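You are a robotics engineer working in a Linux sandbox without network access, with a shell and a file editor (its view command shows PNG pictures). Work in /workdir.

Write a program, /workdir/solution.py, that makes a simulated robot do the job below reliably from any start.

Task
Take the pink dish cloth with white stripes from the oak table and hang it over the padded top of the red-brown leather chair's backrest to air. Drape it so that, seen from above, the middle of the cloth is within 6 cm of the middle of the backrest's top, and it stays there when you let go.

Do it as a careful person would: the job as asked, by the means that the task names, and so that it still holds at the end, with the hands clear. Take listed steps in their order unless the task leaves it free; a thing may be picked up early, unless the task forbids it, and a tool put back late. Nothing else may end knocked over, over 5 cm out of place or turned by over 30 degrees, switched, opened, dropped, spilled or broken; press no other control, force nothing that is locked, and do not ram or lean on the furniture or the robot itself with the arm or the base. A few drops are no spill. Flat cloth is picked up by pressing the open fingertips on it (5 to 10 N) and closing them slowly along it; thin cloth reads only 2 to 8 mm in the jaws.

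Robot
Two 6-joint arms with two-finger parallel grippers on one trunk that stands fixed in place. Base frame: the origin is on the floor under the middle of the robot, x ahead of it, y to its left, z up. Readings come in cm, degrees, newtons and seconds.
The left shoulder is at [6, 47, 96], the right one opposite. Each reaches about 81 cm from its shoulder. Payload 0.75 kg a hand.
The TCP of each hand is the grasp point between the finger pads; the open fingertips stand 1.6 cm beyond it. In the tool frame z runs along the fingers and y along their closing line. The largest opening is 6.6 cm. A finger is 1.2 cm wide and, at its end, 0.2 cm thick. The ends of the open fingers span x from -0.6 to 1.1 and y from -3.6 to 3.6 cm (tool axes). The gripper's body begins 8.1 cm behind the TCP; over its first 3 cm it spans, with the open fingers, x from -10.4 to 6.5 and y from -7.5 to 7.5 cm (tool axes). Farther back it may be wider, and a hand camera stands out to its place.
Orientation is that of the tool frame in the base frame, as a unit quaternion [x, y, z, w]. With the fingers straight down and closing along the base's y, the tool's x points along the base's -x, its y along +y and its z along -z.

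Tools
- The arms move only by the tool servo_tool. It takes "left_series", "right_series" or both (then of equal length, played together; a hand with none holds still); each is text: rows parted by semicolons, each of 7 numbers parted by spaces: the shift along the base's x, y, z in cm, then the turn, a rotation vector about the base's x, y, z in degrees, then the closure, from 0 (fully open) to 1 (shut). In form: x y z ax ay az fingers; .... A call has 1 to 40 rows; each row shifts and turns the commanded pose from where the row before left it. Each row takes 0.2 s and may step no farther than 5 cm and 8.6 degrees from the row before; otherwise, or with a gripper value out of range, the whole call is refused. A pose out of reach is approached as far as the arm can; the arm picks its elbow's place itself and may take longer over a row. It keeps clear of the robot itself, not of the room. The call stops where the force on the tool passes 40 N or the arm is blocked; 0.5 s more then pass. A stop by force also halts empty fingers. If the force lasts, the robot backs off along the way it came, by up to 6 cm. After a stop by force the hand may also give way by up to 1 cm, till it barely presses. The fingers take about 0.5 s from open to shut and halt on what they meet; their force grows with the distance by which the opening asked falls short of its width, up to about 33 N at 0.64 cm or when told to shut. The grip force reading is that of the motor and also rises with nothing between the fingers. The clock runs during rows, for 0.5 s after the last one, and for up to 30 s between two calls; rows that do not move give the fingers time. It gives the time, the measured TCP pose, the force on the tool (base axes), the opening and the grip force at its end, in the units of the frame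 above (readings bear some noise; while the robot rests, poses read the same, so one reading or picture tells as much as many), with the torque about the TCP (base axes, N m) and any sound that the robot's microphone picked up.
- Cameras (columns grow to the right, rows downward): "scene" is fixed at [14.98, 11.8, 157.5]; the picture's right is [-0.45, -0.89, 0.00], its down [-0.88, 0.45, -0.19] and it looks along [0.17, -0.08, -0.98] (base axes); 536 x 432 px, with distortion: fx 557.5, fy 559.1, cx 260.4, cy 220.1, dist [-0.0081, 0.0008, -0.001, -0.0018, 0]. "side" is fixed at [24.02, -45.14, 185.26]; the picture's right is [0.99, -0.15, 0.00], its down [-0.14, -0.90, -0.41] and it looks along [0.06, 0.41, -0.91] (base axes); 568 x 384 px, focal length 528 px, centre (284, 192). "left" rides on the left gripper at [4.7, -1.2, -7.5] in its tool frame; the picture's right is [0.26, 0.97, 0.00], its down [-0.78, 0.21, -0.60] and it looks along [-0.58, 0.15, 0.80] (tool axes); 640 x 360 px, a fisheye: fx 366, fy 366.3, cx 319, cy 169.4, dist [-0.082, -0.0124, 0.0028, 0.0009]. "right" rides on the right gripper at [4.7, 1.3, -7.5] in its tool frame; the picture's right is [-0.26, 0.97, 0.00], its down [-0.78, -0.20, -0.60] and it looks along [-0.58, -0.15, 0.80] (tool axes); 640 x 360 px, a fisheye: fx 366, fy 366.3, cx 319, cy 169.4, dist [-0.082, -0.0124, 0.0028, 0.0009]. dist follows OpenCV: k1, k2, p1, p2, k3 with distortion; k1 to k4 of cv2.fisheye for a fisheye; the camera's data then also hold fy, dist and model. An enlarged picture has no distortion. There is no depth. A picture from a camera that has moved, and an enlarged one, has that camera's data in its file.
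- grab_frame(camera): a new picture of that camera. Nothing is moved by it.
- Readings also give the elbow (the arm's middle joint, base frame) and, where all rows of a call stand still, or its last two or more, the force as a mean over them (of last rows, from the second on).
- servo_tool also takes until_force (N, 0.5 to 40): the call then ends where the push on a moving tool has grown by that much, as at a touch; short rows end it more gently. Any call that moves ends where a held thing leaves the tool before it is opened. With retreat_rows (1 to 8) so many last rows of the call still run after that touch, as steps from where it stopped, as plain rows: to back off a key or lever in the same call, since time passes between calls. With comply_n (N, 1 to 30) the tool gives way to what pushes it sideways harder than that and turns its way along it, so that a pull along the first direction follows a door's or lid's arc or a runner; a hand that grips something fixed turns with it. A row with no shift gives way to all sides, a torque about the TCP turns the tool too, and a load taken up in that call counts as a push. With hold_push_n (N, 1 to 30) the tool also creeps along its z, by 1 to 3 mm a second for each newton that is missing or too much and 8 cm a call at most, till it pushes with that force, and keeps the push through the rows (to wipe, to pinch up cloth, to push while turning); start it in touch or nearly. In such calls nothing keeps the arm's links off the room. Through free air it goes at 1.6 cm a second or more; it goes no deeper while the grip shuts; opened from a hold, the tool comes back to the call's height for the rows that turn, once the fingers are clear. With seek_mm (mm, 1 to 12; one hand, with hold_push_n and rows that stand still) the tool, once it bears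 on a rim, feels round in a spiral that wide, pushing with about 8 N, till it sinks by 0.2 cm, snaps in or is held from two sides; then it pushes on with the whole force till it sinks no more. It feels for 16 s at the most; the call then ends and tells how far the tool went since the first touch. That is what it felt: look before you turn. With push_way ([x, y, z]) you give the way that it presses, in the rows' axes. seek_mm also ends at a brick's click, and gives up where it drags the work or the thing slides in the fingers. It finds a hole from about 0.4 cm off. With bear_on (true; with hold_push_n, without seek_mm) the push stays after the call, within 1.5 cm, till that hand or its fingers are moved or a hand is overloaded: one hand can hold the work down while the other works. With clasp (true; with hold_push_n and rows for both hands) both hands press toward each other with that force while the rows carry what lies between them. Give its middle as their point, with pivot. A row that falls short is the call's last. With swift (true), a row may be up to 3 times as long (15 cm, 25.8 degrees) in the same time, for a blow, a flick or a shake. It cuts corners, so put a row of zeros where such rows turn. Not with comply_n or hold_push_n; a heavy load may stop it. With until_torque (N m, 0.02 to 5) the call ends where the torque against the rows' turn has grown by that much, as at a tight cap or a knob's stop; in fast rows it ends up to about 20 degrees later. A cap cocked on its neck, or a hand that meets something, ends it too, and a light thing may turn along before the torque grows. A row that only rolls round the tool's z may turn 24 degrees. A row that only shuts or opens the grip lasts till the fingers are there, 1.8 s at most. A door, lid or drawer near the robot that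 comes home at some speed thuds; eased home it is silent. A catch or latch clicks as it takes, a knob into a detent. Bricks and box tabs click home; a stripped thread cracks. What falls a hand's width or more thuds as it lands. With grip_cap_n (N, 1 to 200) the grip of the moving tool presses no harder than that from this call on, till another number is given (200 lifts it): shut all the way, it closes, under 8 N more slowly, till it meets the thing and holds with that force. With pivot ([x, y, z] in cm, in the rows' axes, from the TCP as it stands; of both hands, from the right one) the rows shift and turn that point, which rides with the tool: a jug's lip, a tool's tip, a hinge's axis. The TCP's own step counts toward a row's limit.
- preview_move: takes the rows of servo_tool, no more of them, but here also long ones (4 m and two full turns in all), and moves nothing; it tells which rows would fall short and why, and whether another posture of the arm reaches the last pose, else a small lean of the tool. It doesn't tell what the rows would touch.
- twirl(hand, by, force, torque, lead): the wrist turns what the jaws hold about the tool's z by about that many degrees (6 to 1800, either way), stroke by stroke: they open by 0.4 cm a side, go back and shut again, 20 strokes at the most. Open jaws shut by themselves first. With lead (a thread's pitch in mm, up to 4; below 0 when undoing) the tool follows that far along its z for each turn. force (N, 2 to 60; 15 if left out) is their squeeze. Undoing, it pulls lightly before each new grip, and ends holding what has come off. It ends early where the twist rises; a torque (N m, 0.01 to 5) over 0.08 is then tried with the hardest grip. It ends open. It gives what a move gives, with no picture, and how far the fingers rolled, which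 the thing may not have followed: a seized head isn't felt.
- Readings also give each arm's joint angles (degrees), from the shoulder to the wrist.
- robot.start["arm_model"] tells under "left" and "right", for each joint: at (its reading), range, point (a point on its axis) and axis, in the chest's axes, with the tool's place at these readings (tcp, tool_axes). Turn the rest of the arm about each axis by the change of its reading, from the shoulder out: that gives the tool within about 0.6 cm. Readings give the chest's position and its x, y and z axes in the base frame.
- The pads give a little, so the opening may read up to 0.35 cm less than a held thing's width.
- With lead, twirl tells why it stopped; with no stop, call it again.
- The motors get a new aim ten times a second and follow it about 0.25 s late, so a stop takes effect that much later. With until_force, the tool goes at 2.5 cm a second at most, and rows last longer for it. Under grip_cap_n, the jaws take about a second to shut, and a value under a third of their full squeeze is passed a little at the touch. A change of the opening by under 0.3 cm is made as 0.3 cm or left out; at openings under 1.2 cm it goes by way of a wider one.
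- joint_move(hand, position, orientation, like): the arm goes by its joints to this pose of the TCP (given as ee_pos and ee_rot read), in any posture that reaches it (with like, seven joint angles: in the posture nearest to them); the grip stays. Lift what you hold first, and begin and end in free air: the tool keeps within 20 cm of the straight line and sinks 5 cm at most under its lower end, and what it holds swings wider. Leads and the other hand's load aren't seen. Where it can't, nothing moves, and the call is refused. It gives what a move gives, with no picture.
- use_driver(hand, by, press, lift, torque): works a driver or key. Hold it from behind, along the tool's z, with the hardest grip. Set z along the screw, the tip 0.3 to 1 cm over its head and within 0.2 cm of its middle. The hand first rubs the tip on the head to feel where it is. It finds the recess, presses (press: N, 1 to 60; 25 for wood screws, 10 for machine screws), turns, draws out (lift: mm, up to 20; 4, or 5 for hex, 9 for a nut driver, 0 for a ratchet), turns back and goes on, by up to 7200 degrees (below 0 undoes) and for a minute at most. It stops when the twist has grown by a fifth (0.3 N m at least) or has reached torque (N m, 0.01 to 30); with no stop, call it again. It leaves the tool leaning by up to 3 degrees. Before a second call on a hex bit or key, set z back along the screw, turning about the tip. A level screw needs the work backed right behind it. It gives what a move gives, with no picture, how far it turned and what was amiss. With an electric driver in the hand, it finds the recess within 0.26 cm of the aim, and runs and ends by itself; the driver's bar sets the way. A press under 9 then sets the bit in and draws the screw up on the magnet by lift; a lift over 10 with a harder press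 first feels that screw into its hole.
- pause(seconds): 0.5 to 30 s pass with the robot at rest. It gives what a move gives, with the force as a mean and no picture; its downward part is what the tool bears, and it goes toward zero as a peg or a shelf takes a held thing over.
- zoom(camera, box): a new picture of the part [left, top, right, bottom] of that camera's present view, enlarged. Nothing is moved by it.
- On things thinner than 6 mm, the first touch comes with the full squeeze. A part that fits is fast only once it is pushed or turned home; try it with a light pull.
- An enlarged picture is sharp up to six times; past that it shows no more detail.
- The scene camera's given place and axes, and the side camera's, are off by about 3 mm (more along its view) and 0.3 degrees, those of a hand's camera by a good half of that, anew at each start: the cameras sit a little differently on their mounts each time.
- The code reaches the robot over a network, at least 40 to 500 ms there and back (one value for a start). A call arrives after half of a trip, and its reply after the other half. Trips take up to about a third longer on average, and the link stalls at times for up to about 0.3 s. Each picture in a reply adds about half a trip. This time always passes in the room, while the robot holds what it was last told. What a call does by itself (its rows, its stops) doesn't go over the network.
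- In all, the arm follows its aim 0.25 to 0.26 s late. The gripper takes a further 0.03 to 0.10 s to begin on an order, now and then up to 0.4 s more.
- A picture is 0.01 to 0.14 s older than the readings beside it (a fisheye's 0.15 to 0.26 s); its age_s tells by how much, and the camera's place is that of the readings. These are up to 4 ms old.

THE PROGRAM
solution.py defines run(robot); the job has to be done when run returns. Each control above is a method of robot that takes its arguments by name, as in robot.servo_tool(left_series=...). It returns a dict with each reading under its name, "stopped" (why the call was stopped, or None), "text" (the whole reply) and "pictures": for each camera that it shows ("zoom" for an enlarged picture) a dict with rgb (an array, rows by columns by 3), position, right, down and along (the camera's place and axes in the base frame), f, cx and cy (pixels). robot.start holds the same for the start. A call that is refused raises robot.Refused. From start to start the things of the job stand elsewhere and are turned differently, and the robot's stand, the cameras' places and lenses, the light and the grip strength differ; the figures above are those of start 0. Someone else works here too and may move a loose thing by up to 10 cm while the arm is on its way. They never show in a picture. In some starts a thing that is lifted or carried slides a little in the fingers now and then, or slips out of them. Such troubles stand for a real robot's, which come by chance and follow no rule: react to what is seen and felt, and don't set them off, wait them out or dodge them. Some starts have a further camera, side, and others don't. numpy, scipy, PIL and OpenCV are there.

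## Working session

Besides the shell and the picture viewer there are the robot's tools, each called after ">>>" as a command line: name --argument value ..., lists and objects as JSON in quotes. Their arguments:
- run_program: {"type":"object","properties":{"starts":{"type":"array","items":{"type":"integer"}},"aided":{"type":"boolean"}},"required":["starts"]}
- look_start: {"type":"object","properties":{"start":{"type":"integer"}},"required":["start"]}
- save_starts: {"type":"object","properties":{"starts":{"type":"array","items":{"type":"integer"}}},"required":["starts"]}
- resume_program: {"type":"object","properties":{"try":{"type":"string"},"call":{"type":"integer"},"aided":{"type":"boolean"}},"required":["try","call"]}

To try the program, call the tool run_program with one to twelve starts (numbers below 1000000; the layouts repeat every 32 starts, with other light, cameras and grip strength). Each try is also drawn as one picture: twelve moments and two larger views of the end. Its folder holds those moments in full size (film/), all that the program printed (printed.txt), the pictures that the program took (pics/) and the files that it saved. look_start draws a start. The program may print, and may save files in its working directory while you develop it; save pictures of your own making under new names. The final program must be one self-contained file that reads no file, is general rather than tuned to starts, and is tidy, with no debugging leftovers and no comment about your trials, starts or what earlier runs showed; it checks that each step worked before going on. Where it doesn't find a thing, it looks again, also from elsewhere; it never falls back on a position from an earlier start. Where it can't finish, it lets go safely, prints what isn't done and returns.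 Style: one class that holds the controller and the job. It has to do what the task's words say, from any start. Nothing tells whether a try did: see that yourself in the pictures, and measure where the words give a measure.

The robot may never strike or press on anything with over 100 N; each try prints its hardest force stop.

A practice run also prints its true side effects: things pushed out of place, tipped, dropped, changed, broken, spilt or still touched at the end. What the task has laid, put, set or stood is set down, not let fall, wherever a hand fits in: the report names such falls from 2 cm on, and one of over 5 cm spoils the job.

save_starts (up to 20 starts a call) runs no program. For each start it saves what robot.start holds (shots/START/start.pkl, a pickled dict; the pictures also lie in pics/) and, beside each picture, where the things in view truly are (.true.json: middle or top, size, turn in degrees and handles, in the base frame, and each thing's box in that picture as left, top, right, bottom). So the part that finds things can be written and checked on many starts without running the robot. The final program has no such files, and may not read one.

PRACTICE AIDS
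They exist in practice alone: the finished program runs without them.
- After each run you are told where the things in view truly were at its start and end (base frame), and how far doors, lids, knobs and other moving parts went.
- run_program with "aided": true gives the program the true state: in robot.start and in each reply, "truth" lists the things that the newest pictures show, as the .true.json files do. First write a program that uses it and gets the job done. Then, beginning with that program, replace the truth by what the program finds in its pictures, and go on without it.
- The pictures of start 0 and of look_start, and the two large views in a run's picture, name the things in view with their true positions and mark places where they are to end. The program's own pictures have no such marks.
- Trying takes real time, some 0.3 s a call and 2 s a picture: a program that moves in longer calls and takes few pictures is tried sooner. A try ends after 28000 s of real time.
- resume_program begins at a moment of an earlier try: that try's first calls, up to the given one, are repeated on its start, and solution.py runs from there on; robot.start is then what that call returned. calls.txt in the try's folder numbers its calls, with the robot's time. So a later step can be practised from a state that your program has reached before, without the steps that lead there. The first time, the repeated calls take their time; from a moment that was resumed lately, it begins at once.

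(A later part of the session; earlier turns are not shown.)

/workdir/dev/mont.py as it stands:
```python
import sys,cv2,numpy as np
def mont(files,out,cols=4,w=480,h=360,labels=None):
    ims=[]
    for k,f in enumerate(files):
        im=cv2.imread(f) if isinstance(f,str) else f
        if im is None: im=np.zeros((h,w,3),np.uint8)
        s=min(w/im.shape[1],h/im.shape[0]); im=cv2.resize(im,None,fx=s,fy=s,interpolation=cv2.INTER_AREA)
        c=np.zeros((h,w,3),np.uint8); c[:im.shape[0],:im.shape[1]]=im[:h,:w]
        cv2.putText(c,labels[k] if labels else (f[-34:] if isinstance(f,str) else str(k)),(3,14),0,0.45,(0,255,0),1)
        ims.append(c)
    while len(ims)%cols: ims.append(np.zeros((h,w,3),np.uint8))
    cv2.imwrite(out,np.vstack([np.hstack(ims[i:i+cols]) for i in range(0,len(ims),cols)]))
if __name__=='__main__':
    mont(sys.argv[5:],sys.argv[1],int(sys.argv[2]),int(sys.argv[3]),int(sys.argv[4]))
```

```bash
cd /workdir && cat dev/main.py
```

```text
"""Hang the pink dish cloth over the backrest of the leather chair."""
import cv2
import numpy as np
from scipy.spatial import ConvexHull
from scipy.spatial.transform import Rotation

HANDS = ("left", "right")
SIDE = {"left": 1.0, "right": -1.0}
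OTHER = {"left": "right", "right": "left"}
UP = np.array([0.0, 0.0, 1.0])

# The robot (cm, degrees, newtons).
FINGERS_DOWN = Rotation.from_quat([0, 1, 0, 0])
TIP = np.array([0.8, 0.0, 1.6])  # between the fingertips, in the tool frame
WRIST = np.array([0.0, 0.0, -20.0])  # the wrist joint, in the tool frame
WRIST_REACH = 58.6
HALF_OPENING = 3.3
EASY_LEAN = 43
MAX_LEAN_ON_TABLE = 48
MAX_LEAN_IN_AIR = 75
DECK_EDGE_X = 18.0
PRESSING = {"hold_push_n": 7, "push_way": [0, 0, -1]}

# The sizes of the things (cm).
TABLE_TOP = 76.0
BACKREST_TOP = 76.5
BACKREST_THICKNESS = 10.0
BACKREST_LENGTH = 48.0
OUTLINE_HEIGHT = 72.0
CLOTH_SIDE = 30.0
# Held by one hand or by two: how far the cloth hangs, and how far its centre of mass is from the fingertips.
HANG = {1: 36.0, 2: 24.0}
BALANCE = {1: 15.5, 2: 9.0}

LOW = 10.0  # lifted no higher than this, the cloth falls flat again when it is put down
ATTEMPTS = 6


class Setback(Exception):
    pass


class ClothHanger:
    def __init__(self, robot):
        self.robot = robot
        self.state = robot.start
        chest = np.array(robot.start["chest position"])
        self.shoulder = {h: chest + [6.0, 47.0 * SIDE[h], 0.0] for h in HANDS}
        self.closure = {h: 0.0 for h in HANDS}
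        self.aim = {h: self.pose(h) for h in HANDS}
        self.backrest = None
        self.table_edge = None
        self.origin = None

    # ------------------------------------------------------------ geometry

    @staticmethod
    def unit(vector):
        return np.asarray(vector, float) / np.linalg.norm(vector)

    @staticmethod
    def left_of(direction):
        return np.array([-direction[1], direction[0]])

    @staticmethod
    def heading(direction):
        return np.degrees(np.arctan2(direction[1], direction[0]))

    @staticmethod
    def direction(heading):
        return np.array([np.cos(np.radians(heading)), np.sin(np.radians(heading))])

    @staticmethod
    def hand_for(place):
        return "left" if place[1] > 0 else "right"

    @staticmethod
    def attitude(heading, lean=0.0):
        """Fingers down, leaning toward the heading and closing across it."""
        return Rotation.from_euler("ZY", [heading, -lean], degrees=True) * FINGERS_DOWN

    def reaching_attitude(self, hand, tip, closing, max_lean, min_lean=0):
        """The most upright attitude that reaches the tip and closes about along `closing`, and the lack of reach."""
        wanted = self.heading(closing) - 90 * SIDE[hand]
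        offset = np.asarray(tip) - self.shoulder[hand]
        headings, leans = np.meshgrid(np.linspace(wanted, self.heading(offset), 31),
                                      np.arange(min_lean, max_lean + 1))
        sin, cos = np.sin(np.radians(leans)), np.cos(np.radians(leans))
        across, _, along = TIP - WRIST
        back = along * sin - across * cos
        distance = np.linalg.norm([offset[0] - back * np.cos(np.radians(headings)),
                                   offset[1] - back * np.sin(np.radians(headings)),
                                   offset[2] + along * cos + across * sin], axis=0)
        shortfall = np.maximum(distance - WRIST_REACH, 0)
        best = np.argmin(1000 * shortfall + leans + 0.01 * (headings - wanted) ** 2)
        return self.attitude(headings.flat[best], leans.flat[best]), shortfall.flat[best]

    def lack_of_reach(self, hand, place, max_lean):
        return self.reaching_attitude(hand, np.r_[place[:2], TABLE_TOP], [1, 0], max_lean)[1]

    def over_backrest(self, points, margin=0.0):
        middle, front = self.backrest
        return ((abs((points - middle) @ front) < BACKREST_THICKNESS / 2 + margin)
                & (abs((points - middle) @ self.left_of(front)) < BACKREST_LENGTH / 2 + margin))

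    def over_table(self, points, margin=0.0):
        return points[..., 0] > np.polyval(self.table_edge, points[..., 1]) - margin

    # -------------------------------------------------------------- motion

    def pose(self, hand):
        """The measured place of the fingertips and attitude of the hand."""
        attitude = Rotation.from_quat(self.state[hand + "_ee_rot"])
        return self.state[hand + "_ee_pos"] + attitude.apply(TIP), attitude

    def tip(self, hand):
        return self.pose(hand)[0]

    def roll(self, hand):
        """The slope of the line from one fingertip to the other."""
        return np.degrees(np.arcsin(self.pose(hand)[1].apply([0, 1, 0])[2]))

    def holds(self, hand):
        return self.closure[hand] == 1 and 0.05 < self.state[hand + "_finger_gap"] < 2.5

    def holding(self):
        return [hand for hand in HANDS if self.holds(hand)]

    def servo(self, rows, **options):
        """Play rows {hand: [(fingertip place, attitude, closure)]}; False if stopped."""
        series = {}
        for hand, hand_rows in rows.items():
            steps = []
            for tip, attitude, closure in hand_rows:
                last_tip, last_attitude = self.aim[hand]
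                shift = tip - attitude.apply(TIP) - last_tip + last_attitude.apply(TIP)
                steps.append(np.r_[shift, (attitude * last_attitude.inv()).as_rotvec(degrees=True), closure])
                self.aim[hand], self.closure[hand] = (tip, attitude), closure
            series[hand + "_series"] = ";".join(" ".join(f"{v:.3f}" for v in step) for step in steps)
        self.state = self.robot.servo_tool(**series, **options)
        for hand in rows:
            if self.state["stopped"]:
                self.aim[hand] = self.pose(hand)
            elif "hold_push_n" in options:  # the push leaves the command a little below the surface
                self.aim[hand] = np.r_[self.aim[hand][0][:2], self.tip(hand)[2] - 1.5], self.aim[hand][1]
        return not self.state["stopped"]

    def move(self, *waypoints, step=3.0, **options):
        """Pass through waypoints {hand: (fingertip place, attitude)}; False if stopped."""
        rows = {hand: [] for hand in waypoints[0]}
        for start, end in zip((self.aim, *waypoints), waypoints):
            shifts = {h: np.asarray(end[h][0], float) - start[h][0] for h in rows}
            turns = {h: (end[h][1] * start[h][1].inv()).as_rotvec() for h in rows}
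            count = 1 + int(max(max(np.linalg.norm(shifts[h]) / step, np.linalg.norm(turns[h]) / 0.12) for h in rows))
            for h in rows:
                rows[h] += [(start[h][0] + t * shifts[h], Rotation.from_rotvec(t * turns[h]) * start[h][1], self.closure[h])
                            for t in np.arange(1, count + 1) / count]
        total = len(next(iter(rows.values())))
        return all(self.servo({hand: rows[hand][first:first + 40] for hand in rows}, **options)
                   for first in range(0, total, 40))

    def go(self, *waypoints, step=3.0):
        """Like move, but the hands have to arrive with what they hold."""
        held = self.holding()
        arrived = self.move(*waypoints, step=step)
        if self.holding() != held:
            raise Setback("the cloth slipped out of the fingers")
        if not arrived:
            raise Setback("the arm was stopped")

    def shift(self, hands, offset, step=1.5, **options):
        return self.move({h: (self.aim[h][0] + offset, self.aim[h][1]) for h in hands}, step=step, **options)

    def settle(self, waypoint, tolerance=0.5):
        """Make up for the sag and friction of the joints."""
        for _ in range(2):
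            off = {h: pose for h, pose in waypoint.items() if np.linalg.norm(self.tip(h) - pose[0]) > tolerance}
            if off:
                self.aim.update({h: (self.tip(h), self.aim[h][1]) for h in off})
                self.go(off, step=1.0)

    def set_fingers(self, hands, closures, **options):
        return self.servo({hand: [(*self.aim[hand], c) for c in closures] for hand in hands}, **options)

    def park(self, hands=HANDS):
        rise = {h: (np.r_[self.tip(h)[:2], max(self.tip(h)[2], TABLE_TOP + 18)], self.aim[h][1]) for h in hands}
        aside = {h: ([28.0, 42.0 * SIDE[h], TABLE_TOP + 24], self.attitude(-30 * SIDE[h])) for h in hands}
        self.move(rise, aside)

    def press(self, hand):
        """Lower the fingertips until they bear on what is under them."""
        for _ in range(4):
            height = self.tip(hand)[2]
            if not self.set_fingers([hand], [self.closure[hand]] * 4, **PRESSING):
                break
            if abs(height - self.tip(hand)[2]) < 0.1:
                return
        raise Setback("the fingertips find no firm rest")

    def rock(self, hand, angle, closures=(0.0,) * 6):
        """Change the roll by this angle while the fingertips press."""
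        tip, attitude = self.aim[hand]
        turn = np.radians(angle) * self.unit(np.cross(attitude.apply([0, 1, 0]), UP))
        shares = np.minimum(1.5 * np.arange(1, len(closures) + 1) / len(closures), 1)
        self.servo({hand: [(tip, Rotation.from_rotvec(share * turn) * attitude, closure)
                           for share, closure in zip(shares, closures)]}, **PRESSING)
        return self.roll(hand), self.tip(hand)[2]

    def roll_to(self, hand, roll):
        for _ in range(3):
            if abs(roll - self.roll(hand)) > 0.7:
                self.rock(hand, roll - self.roll(hand))

    def find_level(self, hand):
        """The roll at which both fingertips touch: there the hand stands lowest."""
        (roll_a, height_a), (roll_b, height_b) = self.rock(hand, 7), self.rock(hand, -14)
        return np.clip((roll_a + roll_b) / 2 - np.degrees((height_a - height_b) / (2 * HALF_OPENING)), -6, 6)

    # -------------------------------------------------------------- vision

    def picture(self, camera):
        return self.robot.grab_frame(camera=camera)["pictures"][camera]

    @staticmethod
    def project(picture, points):
        rays = points - picture["position"]
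        x, y, z = (rays @ picture[axis] for axis in ("right", "down", "along"))
        k = picture.get("dist", np.zeros(5))
        if picture.get("model") == "fisheye":
            radius = np.hypot(x, y) + 1e-9
            angle = np.minimum(np.arctan2(radius, z), 1.5)
            scale = angle * np.polyval([*k[3::-1], 1], angle ** 2) / radius
            u, v = x * scale, y * scale
        else:
            x, y = (np.clip(c / np.maximum(z, 1e-3), -2, 2) for c in (x, y))
            r2 = x * x + y * y
            scale = np.polyval([k[4], k[1], k[0], 1], r2)
            u = x * scale + 2 * k[2] * x * y + k[3] * (r2 + 2 * x * x)
            v = y * scale + 2 * k[3] * x * y + k[2] * (r2 + 2 * y * y)
        return picture["f"] * u + picture["cx"], picture.get("fy", picture["f"]) * v + picture["cy"]

    def top_view(self, picture, height, centre=(50.0, 0.0), half=(45.0, 70.0), cell=0.25):
        """The picture laid on a level plane: each cell's place and what colour it shows."""
        x, y = np.meshgrid(*(c + np.arange(-h, h, cell) for c, h in zip(centre, half)), indexing="ij")
        u, v = self.project(picture, np.dstack([x, y, np.full_like(x, height)]))
        rgb = cv2.GaussianBlur(np.asarray(picture["rgb"], np.float32) / 255, (0, 0), 0.8)
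        rgb = cv2.remap(rgb, u.astype(np.float32), v.astype(np.float32), cv2.INTER_LINEAR)
        hue, saturation, value = cv2.split(cv2.cvtColor(rgb, cv2.COLOR_RGB2HSV))
        hue = (hue + 180) % 360 - 180
        magenta = rgb @ [0.5, -1.0, 0.5] > 0.085 * value
        return {
            "xy": np.dstack([x, y]),
            "cell": cell,
            "value": value,
            "pink": magenta & (hue > -75) & (hue < 0) & (saturation < 0.65) & (value > 0.28),
            "leather": (hue > 2) & (hue < 22) & (saturation > 0.38) & (value > 0.12),
            "oak": (hue > 24) & (hue < 58) & (saturation > 0.25) & (value > 0.3),
        }

    @staticmethod
    def morph(mask, operation, size, cell):
        width = int(size / cell) | 1
        kernel = cv2.getStructuringElement(cv2.MORPH_ELLIPSE, (width, width))
        return cv2.morphologyEx(mask.astype(np.uint8), operation, kernel) > 0

    def patch(self, mask, cell, bridge=3.0):
        """The largest patch of a mask, without specks and with gaps up to `bridge` closed."""
        mask = self.morph(self.morph(mask, cv2.MORPH_OPEN, 0.8, cell), cv2.MORPH_CLOSE, bridge, cell)
        count, labels, stats, _ = cv2.connectedComponentsWithStats(mask.astype(np.uint8))
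        return labels == 1 + np.argmax(stats[1:, cv2.CC_STAT_AREA]) if count > 1 else mask

    def find_backrest(self, picture):
        """The middle of the backrest's top and its direction toward the table, or None."""
        view = self.top_view(picture, OUTLINE_HEIGHT)
        leather = self.patch(view["leather"], view["cell"])
        if leather.sum() * view["cell"] ** 2 < 40:
            return None
        lit = view["leather"] & (view["value"] > 0.68 * np.percentile(view["value"][leather], 80))
        if self.backrest is not None and not self.holding():
            lit |= view["pink"] & self.over_backrest(view["xy"], 0.5)
        points = view["xy"][self.patch(lit, view["cell"])]
        if len(points) * view["cell"] ** 2 < 100:
            return None
        _, size, angle = cv2.minAreaRect(points.astype(np.float32))
        front = self.direction(angle + (90 if size[0] > size[1] else 0))
        front *= np.sign(front[0])
        along = points @ self.left_of(front)
        slices = [points[abs(along - s) < 0.5] for s in np.arange(along.min() + 5, along.max() - 5)]
        edge = np.array([p[np.argmax(p @ front)] for p in slices if len(p)], np.float32)
        if len(edge) < 12:
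            return None
        line = cv2.fitLine(edge, cv2.DIST_L1, 0, 0.01, 0.01).ravel().astype(float)
        front = self.left_of(line[:2])
        front *= np.sign(front[0])
        along = points @ self.left_of(front)
        middle = (along.min() + along.max()) / 2
        hidden = BACKREST_LENGTH - np.ptp(along)
        if hidden > 3 and self.backrest is not None:
            middle = np.clip(self.backrest[0] @ self.left_of(front), middle - hidden / 2, middle + hidden / 2)
        elif abs(hidden) > 6:
            return None
        return (line[2:] @ front - BACKREST_THICKNESS / 2) * front + middle * self.left_of(front), front

    def find_table_edge(self, picture):
        """Slope and offset of the line x(y) where the bright table top begins, or None."""
        view = self.top_view(picture, TABLE_TOP, self.backrest[0] + [23.0, 0.0], (20.0, 50.0))
        before, after = (np.roll(view["value"], cells, axis=0) for cells in (2, -2))
        rise = (after - before) * (before > 0) * (np.roll(view["oak"], -4, axis=0) & ~np.roll(view["oak"], 12, axis=0))
        x, y = view["xy"][rise > 0.1].T
        bins = view["xy"][:, 0, 0] - view["cell"] / 2
        slopes = np.arange(-0.4, 0.4, 0.005)
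        votes = np.array([np.convolve(np.histogram(x - slope * y, bins, weights=rise[rise > 0.1])[0], [1, 2, 1], "same")
                          for slope in slopes])
        slope, row = np.unravel_index(np.argmax(votes), votes.shape)
        return (slopes[slope], view["xy"][row, 0, 0]) if votes.max() > 40 else None

    def find_cloth(self, picture):
        """What a picture shows of the cloth, or None."""
        view = self.top_view(picture, TABLE_TOP)
        points = view["xy"][self.patch(view["pink"], view["cell"])]
        area = len(points) * view["cell"] ** 2
        if area < 25:
            return None
        middle, size, angle = cv2.minAreaRect(points.astype(np.float32))
        flat = min(size) > 0.8 * CLOTH_SIDE and ConvexHull(points).volume > 0.85 * np.prod(size)
        return {"points": points, "middle": np.array(middle), "area": area, "flat": flat,
                "inward": self.direction((angle + 45) % 90 - 45)}

    def cloth_around(self, hand, place, radius):
        """The points of the cloth that a hand's camera sees around this place and at its height."""
        view = self.top_view(self.picture(hand), place[2], place[:2], (radius, radius), 0.15)
        pink = self.morph(view["pink"], cv2.MORPH_OPEN, 0.5, view["cell"])
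        return view["xy"][pink & self.morph(self.patch(pink, view["cell"]), cv2.MORPH_DILATE, 1.0, view["cell"])]

    def look_down_at(self, place):
        hand = self.hand_for(place)
        heading = self.heading(place - self.shoulder[hand][:2])
        attitude = self.attitude(heading - 14 * SIDE[hand])
        self.move({hand: (np.r_[place - 25 * self.direction(heading), TABLE_TOP + 32], attitude)})
        picture = self.picture(hand)
        self.park([hand])
        return picture

    def search(self, name, find, scene, places):
        """Look for a thing in the scene picture, then by the side camera, then by the hands at these places."""
        found = find(scene)
        if not found and "side" in self.robot.start["pictures"]:
            found = find(self.picture("side"))
        for place in places:
            found = found or find(self.look_down_at(np.array(place)))
        if not found:
            raise Setback(f"the {name} is nowhere to be seen")
        return found

    def survey(self):
        """With the hands out of the way, find the backrest, the table's edge and the cloth."""
        self.park()
        scene = self.picture("scene")
        self.backrest = self.search("backrest", self.find_backrest, scene, [(32, 5), (32, -5)])
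        self.table_edge = self.table_edge or self.search("table", self.find_table_edge, scene, [(45, 10), (45, -10)])
        cloth = self.search("cloth", self.find_cloth, scene, [(60, 35), (55, 5), (60, -30)])
        for _ in range(2):
            if not cloth["flat"] and self.over_table(cloth["middle"]):
                cloth = self.find_cloth(self.look_down_at(cloth["middle"])) or cloth
        return cloth

    # ---------------------------------------------------------- picking up

    def plan_grip(self, hand, points, outward, inward):
        """The pose farthest outward in which both open fingertips stand well on these points."""
        if len(points) < 400:
            raise Setback("the cloth is not where it was")
        points = np.r_[points, points - 4 * outward]  # the cloth goes on where glare or a finger hides it
        normals, offsets = np.hsplit(ConvexHull(points).equations, [2])
        closing = inward
        for _ in range(2):
            margins = 1.2 + HALF_OPENING * abs(normals @ closing) + 0.8 * (normals @ self.left_of(closing)) ** 4
            inside = points[(points @ normals.T + offsets.T + margins).max(axis=1) < 0]
            if not len(inside):
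                raise Setback("there is no room on the cloth for the fingertips")
            tip = np.r_[inside[np.argmax(inside @ outward)], TABLE_TOP]
            attitude = self.reaching_attitude(hand, tip, inward, MAX_LEAN_ON_TABLE)[0]
            closing = attitude.apply([0, 1, 0])[:2]
        return tip, attitude

    def approach(self, hand, grip, outward, inward):
        """Hover with the camera on a grip until a close look agrees with it; gives the cloth's points there."""
        for _ in range(3):
            tip, attitude = grip
            hover = tip + np.r_[7 * self.unit(attitude.apply([1, 0, 0])[:2]), 6]
            over = [{hand: (hover + 9 * UP, attitude)}] if np.linalg.norm(hover - self.tip(hand)) > 15 else []
            self.go(*over, {hand: (hover, attitude)})
            points = self.cloth_around(hand, tip, 14.0)
            grip = self.plan_grip(hand, points, outward, inward)
            if np.linalg.norm(grip[0] - tip) < 3.5:
                return points
        raise Setback("the cloth is not where it was")

    def touch(self, hand, tip, attitude):
        if self.lack_of_reach(hand, tip, MAX_LEAN_ON_TABLE) > 0.5:
            raise Setback("the cloth is out of reach")
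        if np.linalg.norm(tip - self.tip(hand)) > 15:
            self.go({hand: (tip + attitude.apply([0, 0, -8]) + 10 * UP, attitude)})
        self.go({hand: (tip + 5 * UP, attitude)}, {hand: (tip + 0.8 * UP, attitude)}, step=1.2)
        self.press(hand)

    def gather(self, hand, roll, sweep):
        """Close the pressing fingertips while the load rocks from one to the other, until they hold a fold."""
        for offset in (0, 2.5, -2.5):
            self.roll_to(hand, roll + offset)
            self.rock(hand, sweep, np.linspace(0.06, 1, 14))
            self.set_fingers([hand], [1.0] * 3)
            if self.holds(hand):
                return
            self.rock(hand, -sweep, [*np.linspace(0.9, 0, 8), 0.0])
        raise Setback("the pinch caught no cloth")

    def pinch_corner(self, hand, grip, outward, inward):
        """Set both fingertips inside a corner, check their place by the camera, and pinch."""
        level, lag = None, np.zeros(3)
        raising_outer = np.sign(grip[1].apply([0, 1, 0])[:2] @ outward)
        for _ in range(4):
            self.touch(hand, grip[0] + lag, grip[1])
            level = self.find_level(hand) if level is None else level
            self.roll_to(hand, level - 1.5 * raising_outer)
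            lag[:2] = np.clip(grip[0] + lag - self.tip(hand), -0.6, 0.6)[:2]
            grip = self.plan_grip(hand, self.cloth_around(hand, self.tip(hand), 9.0), outward, inward)
            if np.linalg.norm((grip[0] - self.tip(hand))[:2] - 0.15 * outward) < 0.9:
                return self.gather(hand, self.roll(hand), 5 * raising_outer)
            self.shift([hand], 6.5 * UP)
        raise Setback("the fingertips do not land on the corner")

    def draw_closer(self, hand, grip):
        """Slide the cloth under this hand's fingertips until the other hand reaches that spot."""
        goal = grip[0].copy()
        while self.lack_of_reach(OTHER[hand], goal[:2] + [0.5, SIDE[hand]], EASY_LEAN) > 0:
            goal -= [0.25 * self.over_table(goal, -5.8), 0.15 * SIDE[hand], 0]
            if np.linalg.norm(goal - grip[0]) > CLOTH_SIDE:
                raise Setback("the cloth is out of reach")
        self.touch(hand, *grip)
        self.shift([hand], (goal - self.tip(hand)) * [1, 1, 0], step=0.5, **PRESSING)
        self.shift([hand], 7 * UP)

    def take_by_corners(self, cloth):
        inward = cloth["inward"]
        outward = {h: SIDE[h] * self.left_of(inward) - inward for h in HANDS}
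        near = self.hand_for(cloth["middle"])
        far = OTHER[near]
        grip = first = self.plan_grip(near, cloth["points"], outward[far], inward)
        points = self.approach(near, grip, outward[far], inward)
        for _ in range(3):
            if self.lack_of_reach(far, self.plan_grip(far, points, outward[far], inward)[0], EASY_LEAN) < 0.4:
                break
            self.draw_closer(near, self.plan_grip(near, points, outward[far], inward))
            grip = np.r_[self.tip(near)[:2], TABLE_TOP], grip[1]
            points = self.approach(near, grip, outward[far], inward)
        self.park([near])
        self.pinch_corner(far, self.plan_grip(far, points, outward[far], inward), outward[far], inward)
        drawn = (grip[0] - first[0])[:2] * [0.5, 1]
        grip = self.plan_grip(near, cloth["points"] + drawn, outward[near], inward)
        points = self.approach(near, grip, outward[near], inward)
        self.pinch_corner(near, self.plan_grip(near, points, outward[near], inward), outward[near], inward)

    def take_in_one_hand(self, cloth):
        """Pinch a crumpled or misplaced cloth near its end, where the table or the backrest bears it."""
        points = cloth["points"]
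        borne = points[self.over_table(points, -HALF_OPENING - 1) | self.over_backrest(points, -HALF_OPENING - 0.5)]
        if len(borne) < 100:
            raise Setback("the cloth has fallen out of reach")
        end = borne[np.argmax(np.linalg.norm(borne - points.mean(axis=0), axis=1) - 0.3 * borne[:, 0])]
        tip = np.r_[borne[np.linalg.norm(borne - end, axis=1) < 6].mean(axis=0), TABLE_TOP]
        hand = self.hand_for(tip)
        self.touch(hand, tip, self.reaching_attitude(hand, tip, self.backrest[1], MAX_LEAN_ON_TABLE)[0])
        self.gather(hand, -1.5, 5)

    # ------------------------------------------------------------- hanging

    def edge_pose(self, hands, middle, height, facing, span):
        """The hands' poses on a level line, leaning apart enough to clear each other."""
        apart = int(np.clip(2.5 * (27 - span), 5, 35)) if span else 0
        tips = {h: np.r_[middle + SIDE[h] * span / 2 * self.left_of(facing), height] for h in hands}
        return {h: (tips[h], self.reaching_attitude(h, tips[h], facing, MAX_LEAN_IN_AIR, apart)[0]) for h in hands}

    def drape(self):
        """Lower the cloth's free end behind the backrest, draw the rest over the top and let it down in front."""
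        hands = self.holding()
        tips = np.array([self.tip(hand)[:2] for hand in hands])
        start, facing, span = tips.mean(axis=0), self.backrest[1], 0.0
        if len(hands) == 2:
            facing, span = self.left_of(self.unit(tips[1] - tips[0])), np.linalg.norm(tips[1] - tips[0]) - 1.2
        hang, half = HANG[len(hands)], BACKREST_THICKNESS / 2
        clear = BACKREST_TOP + hang + 6
        self.go(*(self.edge_pose(hands, start, height, facing, span)
                  for height in np.linspace(self.tip(hands[0])[2] + 5, clear, 5)), step=1.5)

        self.backrest = self.find_backrest(self.picture("scene")) or self.backrest
        middle, front = self.backrest

        def at(ahead, above):
            return self.edge_pose(hands, middle + ahead * front, BACKREST_TOP + above, front, span)

        way = middle + 16 * front - start
        self.go(*(self.edge_pose(hands, start + t * way, clear, self.unit(facing + t * (front - facing)), span)
                  for t in np.linspace(0.2, 1, 5)), step=2.0)
        self.settle(at(16, hang + 4), 1.5)
        behind = -half - min((middle[0] - half - DECK_EDGE_X) / 2, 3.0)
        self.go(at(half, hang + 3), at(behind - 2, hang + 2), at(behind - 1, hang - 2), at(behind, hang - 6),
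                at(behind, hang / 2), step=1.0)
        gap = half + 1.9
        self.go(at(0, hang / 3), at(BALANCE[len(hands)], 4.0), at(gap, 4.0), at(gap, 1.5), step=1.0)
        self.settle(at(gap, 1.0), 0.4)
        self.move(at(gap, -3.2), step=0.6)
        self.set_fingers(hands, [0.8] * 3)
        # Rising away from the backrest keeps the fingers from dragging the cloth back up.
        self.go(at(gap + 0.7, -2.5), at(gap + 1.4, 1.5), at(gap + 2.5, 7), step=0.5)
        self.set_fingers(hands, [0.0] * 2)

    def hangs_well(self, cloth):
        """Whether the cloth lies across the middle of the backrest's top and is still there a while later."""
        middle, front = self.backrest
        across = (cloth["points"] - middle) @ front
        if np.linalg.norm(cloth["points"].mean(axis=0) - middle) > 5.0 or min(-across.min(), across.max()) < 3.0:
            return False
        self.state = self.robot.pause(seconds=3)
        later = self.find_cloth(self.picture("scene"))
        return later is not None and np.linalg.norm(later["middle"] - cloth["middle"]) < 1.5

    def put_down(self, hands):
        """Lay what these hands hold on the table and open them."""
        if max(self.tip(hand)[2] for hand in hands) > TABLE_TOP + LOW:
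            middle = np.mean([self.tip(hand) for hand in hands], axis=0)
            self.shift(hands, (TABLE_TOP + HANG[len(hands)] + 6 - middle[2]) * UP)
            span = np.linalg.norm(self.tip(hands[0]) - self.tip(hands[-1]))
            self.move(*(self.edge_pose(hands, self.origin, TABLE_TOP + above, self.backrest[1], span)
                        for above in np.linspace(HANG[len(hands)] + 6, 2, 5)), step=2.0)
        self.move({h: (np.r_[self.aim[h][0][:2], TABLE_TOP + 0.5], self.aim[h][1]) for h in hands}, step=1.0)
        self.set_fingers(hands, np.linspace(0.9, 0, 8))

    def recover(self, last):
        """After a setback: keep a lifted cloth for the next attempt, else put it down, and clear the empty hands."""
        hands = self.holding()
        if hands and (last or max(self.tip(hand)[2] for hand in hands) <= TABLE_TOP + LOW):
            self.put_down(hands)
        empty = [hand for hand in HANDS if not self.holds(hand)]
        if empty:
            self.shift(empty, 8 * UP)
            self.park(empty)
            self.set_fingers(empty, [0.0] * 2)

    def run(self):
        problem = "the cloth does not hang in the middle of the backrest"
        for attempts_left in reversed(range(ATTEMPTS + 1)):
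            try:
                if not self.holding():
                    cloth = self.survey()
                    if self.hangs_well(cloth):
                        print("The cloth hangs over the middle of the backrest.")
                        return
                    if not attempts_left:
                        break
                    if cloth["flat"] and attempts_left > 2:
                        self.take_by_corners(cloth)
                    else:
                        self.take_in_one_hand(cloth)
                    self.origin = np.mean([self.tip(hand)[:2] for hand in self.holding()], axis=0)
                self.drape()
            except (Setback, self.robot.Refused) as setback:
                problem = str(setback)
                print("Setback:", problem)
                self.recover(last=attempts_left <= 1)
        print("Not done: the cloth is not hung over the backrest;", problem)


def run(robot):
    ClothHanger(robot).run()
```

```bash
cd /workdir && cat dev/dbg.py; cat dev/summ2.py; cat dev/last.sh; ls runs | tail -20; ls dev
```

```text
# ---- development wrapper
np.set_printoptions(precision=1, suppress=True, linewidth=200)
def _fmt(v):
    if isinstance(v, dict): return {k: _fmt(x) for k, x in v.items() if k not in ('points', 'rgb', 'xy')} if 'rgb' not in v else 'pic'
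    if isinstance(v, (tuple, list)): return [_fmt(x) for x in v]
    if isinstance(v, np.ndarray): return np.round(v.astype(float), 2).tolist() if v.size < 10 else v.shape
    if isinstance(v, (float, np.floating)): return round(float(v), 2)
    if isinstance(v, np.poly1d): return _fmt(v.c)
    if isinstance(v, np.bool_): return bool(v)
    if isinstance(v, Rotation): return np.round((v * FINGERS_DOWN.inv()).as_euler('ZYX', degrees=True)).tolist()
    return v
def _wrap(name):
    f = getattr(ClothHanger, name)
    def g(self, *a, **k):
        if not name.startswith(('find', 'plan', 'check', 'judge')): print('>>', name, _fmt(a))
        r = f(self, *a, **k)
        if r is not None or name.startswith('find'): print('  ', name, '=', _fmt(r))
        return r
    setattr(ClothHanger, name, g)
for _n in list(vars(ClothHanger)):
    if _n.startswith(('find', 'plan', 'pinch', 'draw', 'drape', 'survey', 'check', 'judge', 'take_in', 'put_down', 'recover', 'hangs')): _wrap(_n)
_servo = ClothHanger.servo
def _s(self, rows, **o):
    r = _servo(self, rows, **o)
    print('     t%.0f n%d' % (self.state['time'], len(list(rows.values())[0])), *['%s aim%s tip%s %s F%s g%.2f' % (h[0], self.aim[h][0], self.tip(h), str(_fmt(self.pose(h)[1]))+' r%.1f z%.2f'%(self.roll(h),self.tip(h)[2]), np.round(self.state[h + '_ft_force']), self.state[h + '_finger_gap']) for h in rows], 'PUSH' if 'hold_push_n' in o else '', ('STOP ' + self.state['stopped'][:110]) if self.state['stopped'] else '', *[l for l in self.state['text'].split('\n') if 'sound' in l or 'heard' in l])
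    if EXTRA and len(rows) == 2 and min(self.closure.values()) > .5 and self.tip('left')[2] < 79 and self.tip('left')[0] < self.backrest[0][0] + 9 and self.closure['left'] == 1:
        self.picture('left')
    return r
ClothHanger.servo = _s
def _p(self, camera):
    r = self.robot.grab_frame(camera=camera)
    t = [x for x in r.get('truth') or [] if x['name'] == 'dish cloth']
    print('     pic', camera, *([t[0]['centre'], t[0].get('own_corners')] if t else []))
    return r['pictures'][camera]
ClothHanger.picture = _p
EXTRA = False
def run(robot):
    import contextlib, io, traceback
    out = io.StringIO()
    with contextlib.redirect_stdout(out):
        try: ClothHanger(robot).run()
        except Exception: traceback.print_exc(file=out)
    open('log.txt', 'w').write(out.getvalue())
    print('\n'.join(l[:150] for l in out.getvalue().split('\n') if l and l[0] not in ' >'))
import sys,glob,re
for d in sorted(glob.glob('/workdir/runs/%s_*'%sys.argv[1]),key=lambda d:int(d.split('start')[1])):
    L=open(d+'/log.txt').read().split('\n'); o=[]
    for i,l in enumerate(L):
        if l.startswith('>>'): o.append(l.split()[1][:6]+(l.split()[2][2] if l.split()[1] in('pinch_corner','draw_closer') else ''))
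        elif 'find_level' in l: o.append('L'+l.split()[-1])
        elif 'STOP' in l: o.append('STOP('+l.split('STOP')[1][:70]+')')
        elif 'sound' in l or 'heard' in l: o.append('SOUND('+l[-60:]+')')
        elif ' n14 ' in l and 'PUSH' in l and ' n3 ' in L[i+1]: o.append('g'+re.findall(r' g([\d.]+)',l)[0]+'/'+(re.findall(r' g([\d.]+)',L[i+1]) or '?')[0])
        elif l.strip().startswith('pic'): o.append('.'+l.split()[1][0])
        elif l and l[0] not in ' >': o.append('['+l[:70]+']')
        elif len(re.findall(r' g([\d.]+)',l))==2 and max(map(float,re.findall(r' g([\d.]+)',l)))<1.1:
            g='(%s %s)'%tuple('%.1f'%float(x) for x in re.findall(r' g([\d.]+)',l))
            if g not in o[-4:]: o.append(g)
    print(d.split('start')[1],' '.join(o))
#!/bin/bash
# last.sh N [cols w h] : montage of the last N pictures of the newest run
R=${R:-$(ls -d /workdir/runs/* | tail -1)}
python3 /workdir/dev/mont.py /workdir/dev/m.png ${2:-4} ${3:-450} ${4:-310} $(ls $R/pics/*.png | tail -$1)
011_start2
011_start3
011_start8
012_start12
012_start2
012_start8
013_start19
014_start1
014_start10
014_start11
014_start13
014_start2
014_start4
014_start5
014_start6
014_start7
014_start9
015_start13
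016_start7
017_start9
base.py
cam.py
col.py
dbg.py
e1.py
e10.py
e2.py
e3.py
e4.py
e5.py
e6.py
e7.py
e8.py
e9.py
last.sh
m.png
m2.png
m_scene.png
m_side.png
main.py
main_v1.py
main_v2.py
mont.py
summ.py
summ2.py
t1.py
t2.py
t3.py
t4.py
```

```bash
cd /workdir && cat dev/main.py dev/dbg.py > solution.py && python3 -c "import ast;ast.parse(open('solution.py').read())"
```

```text
(no output)
```

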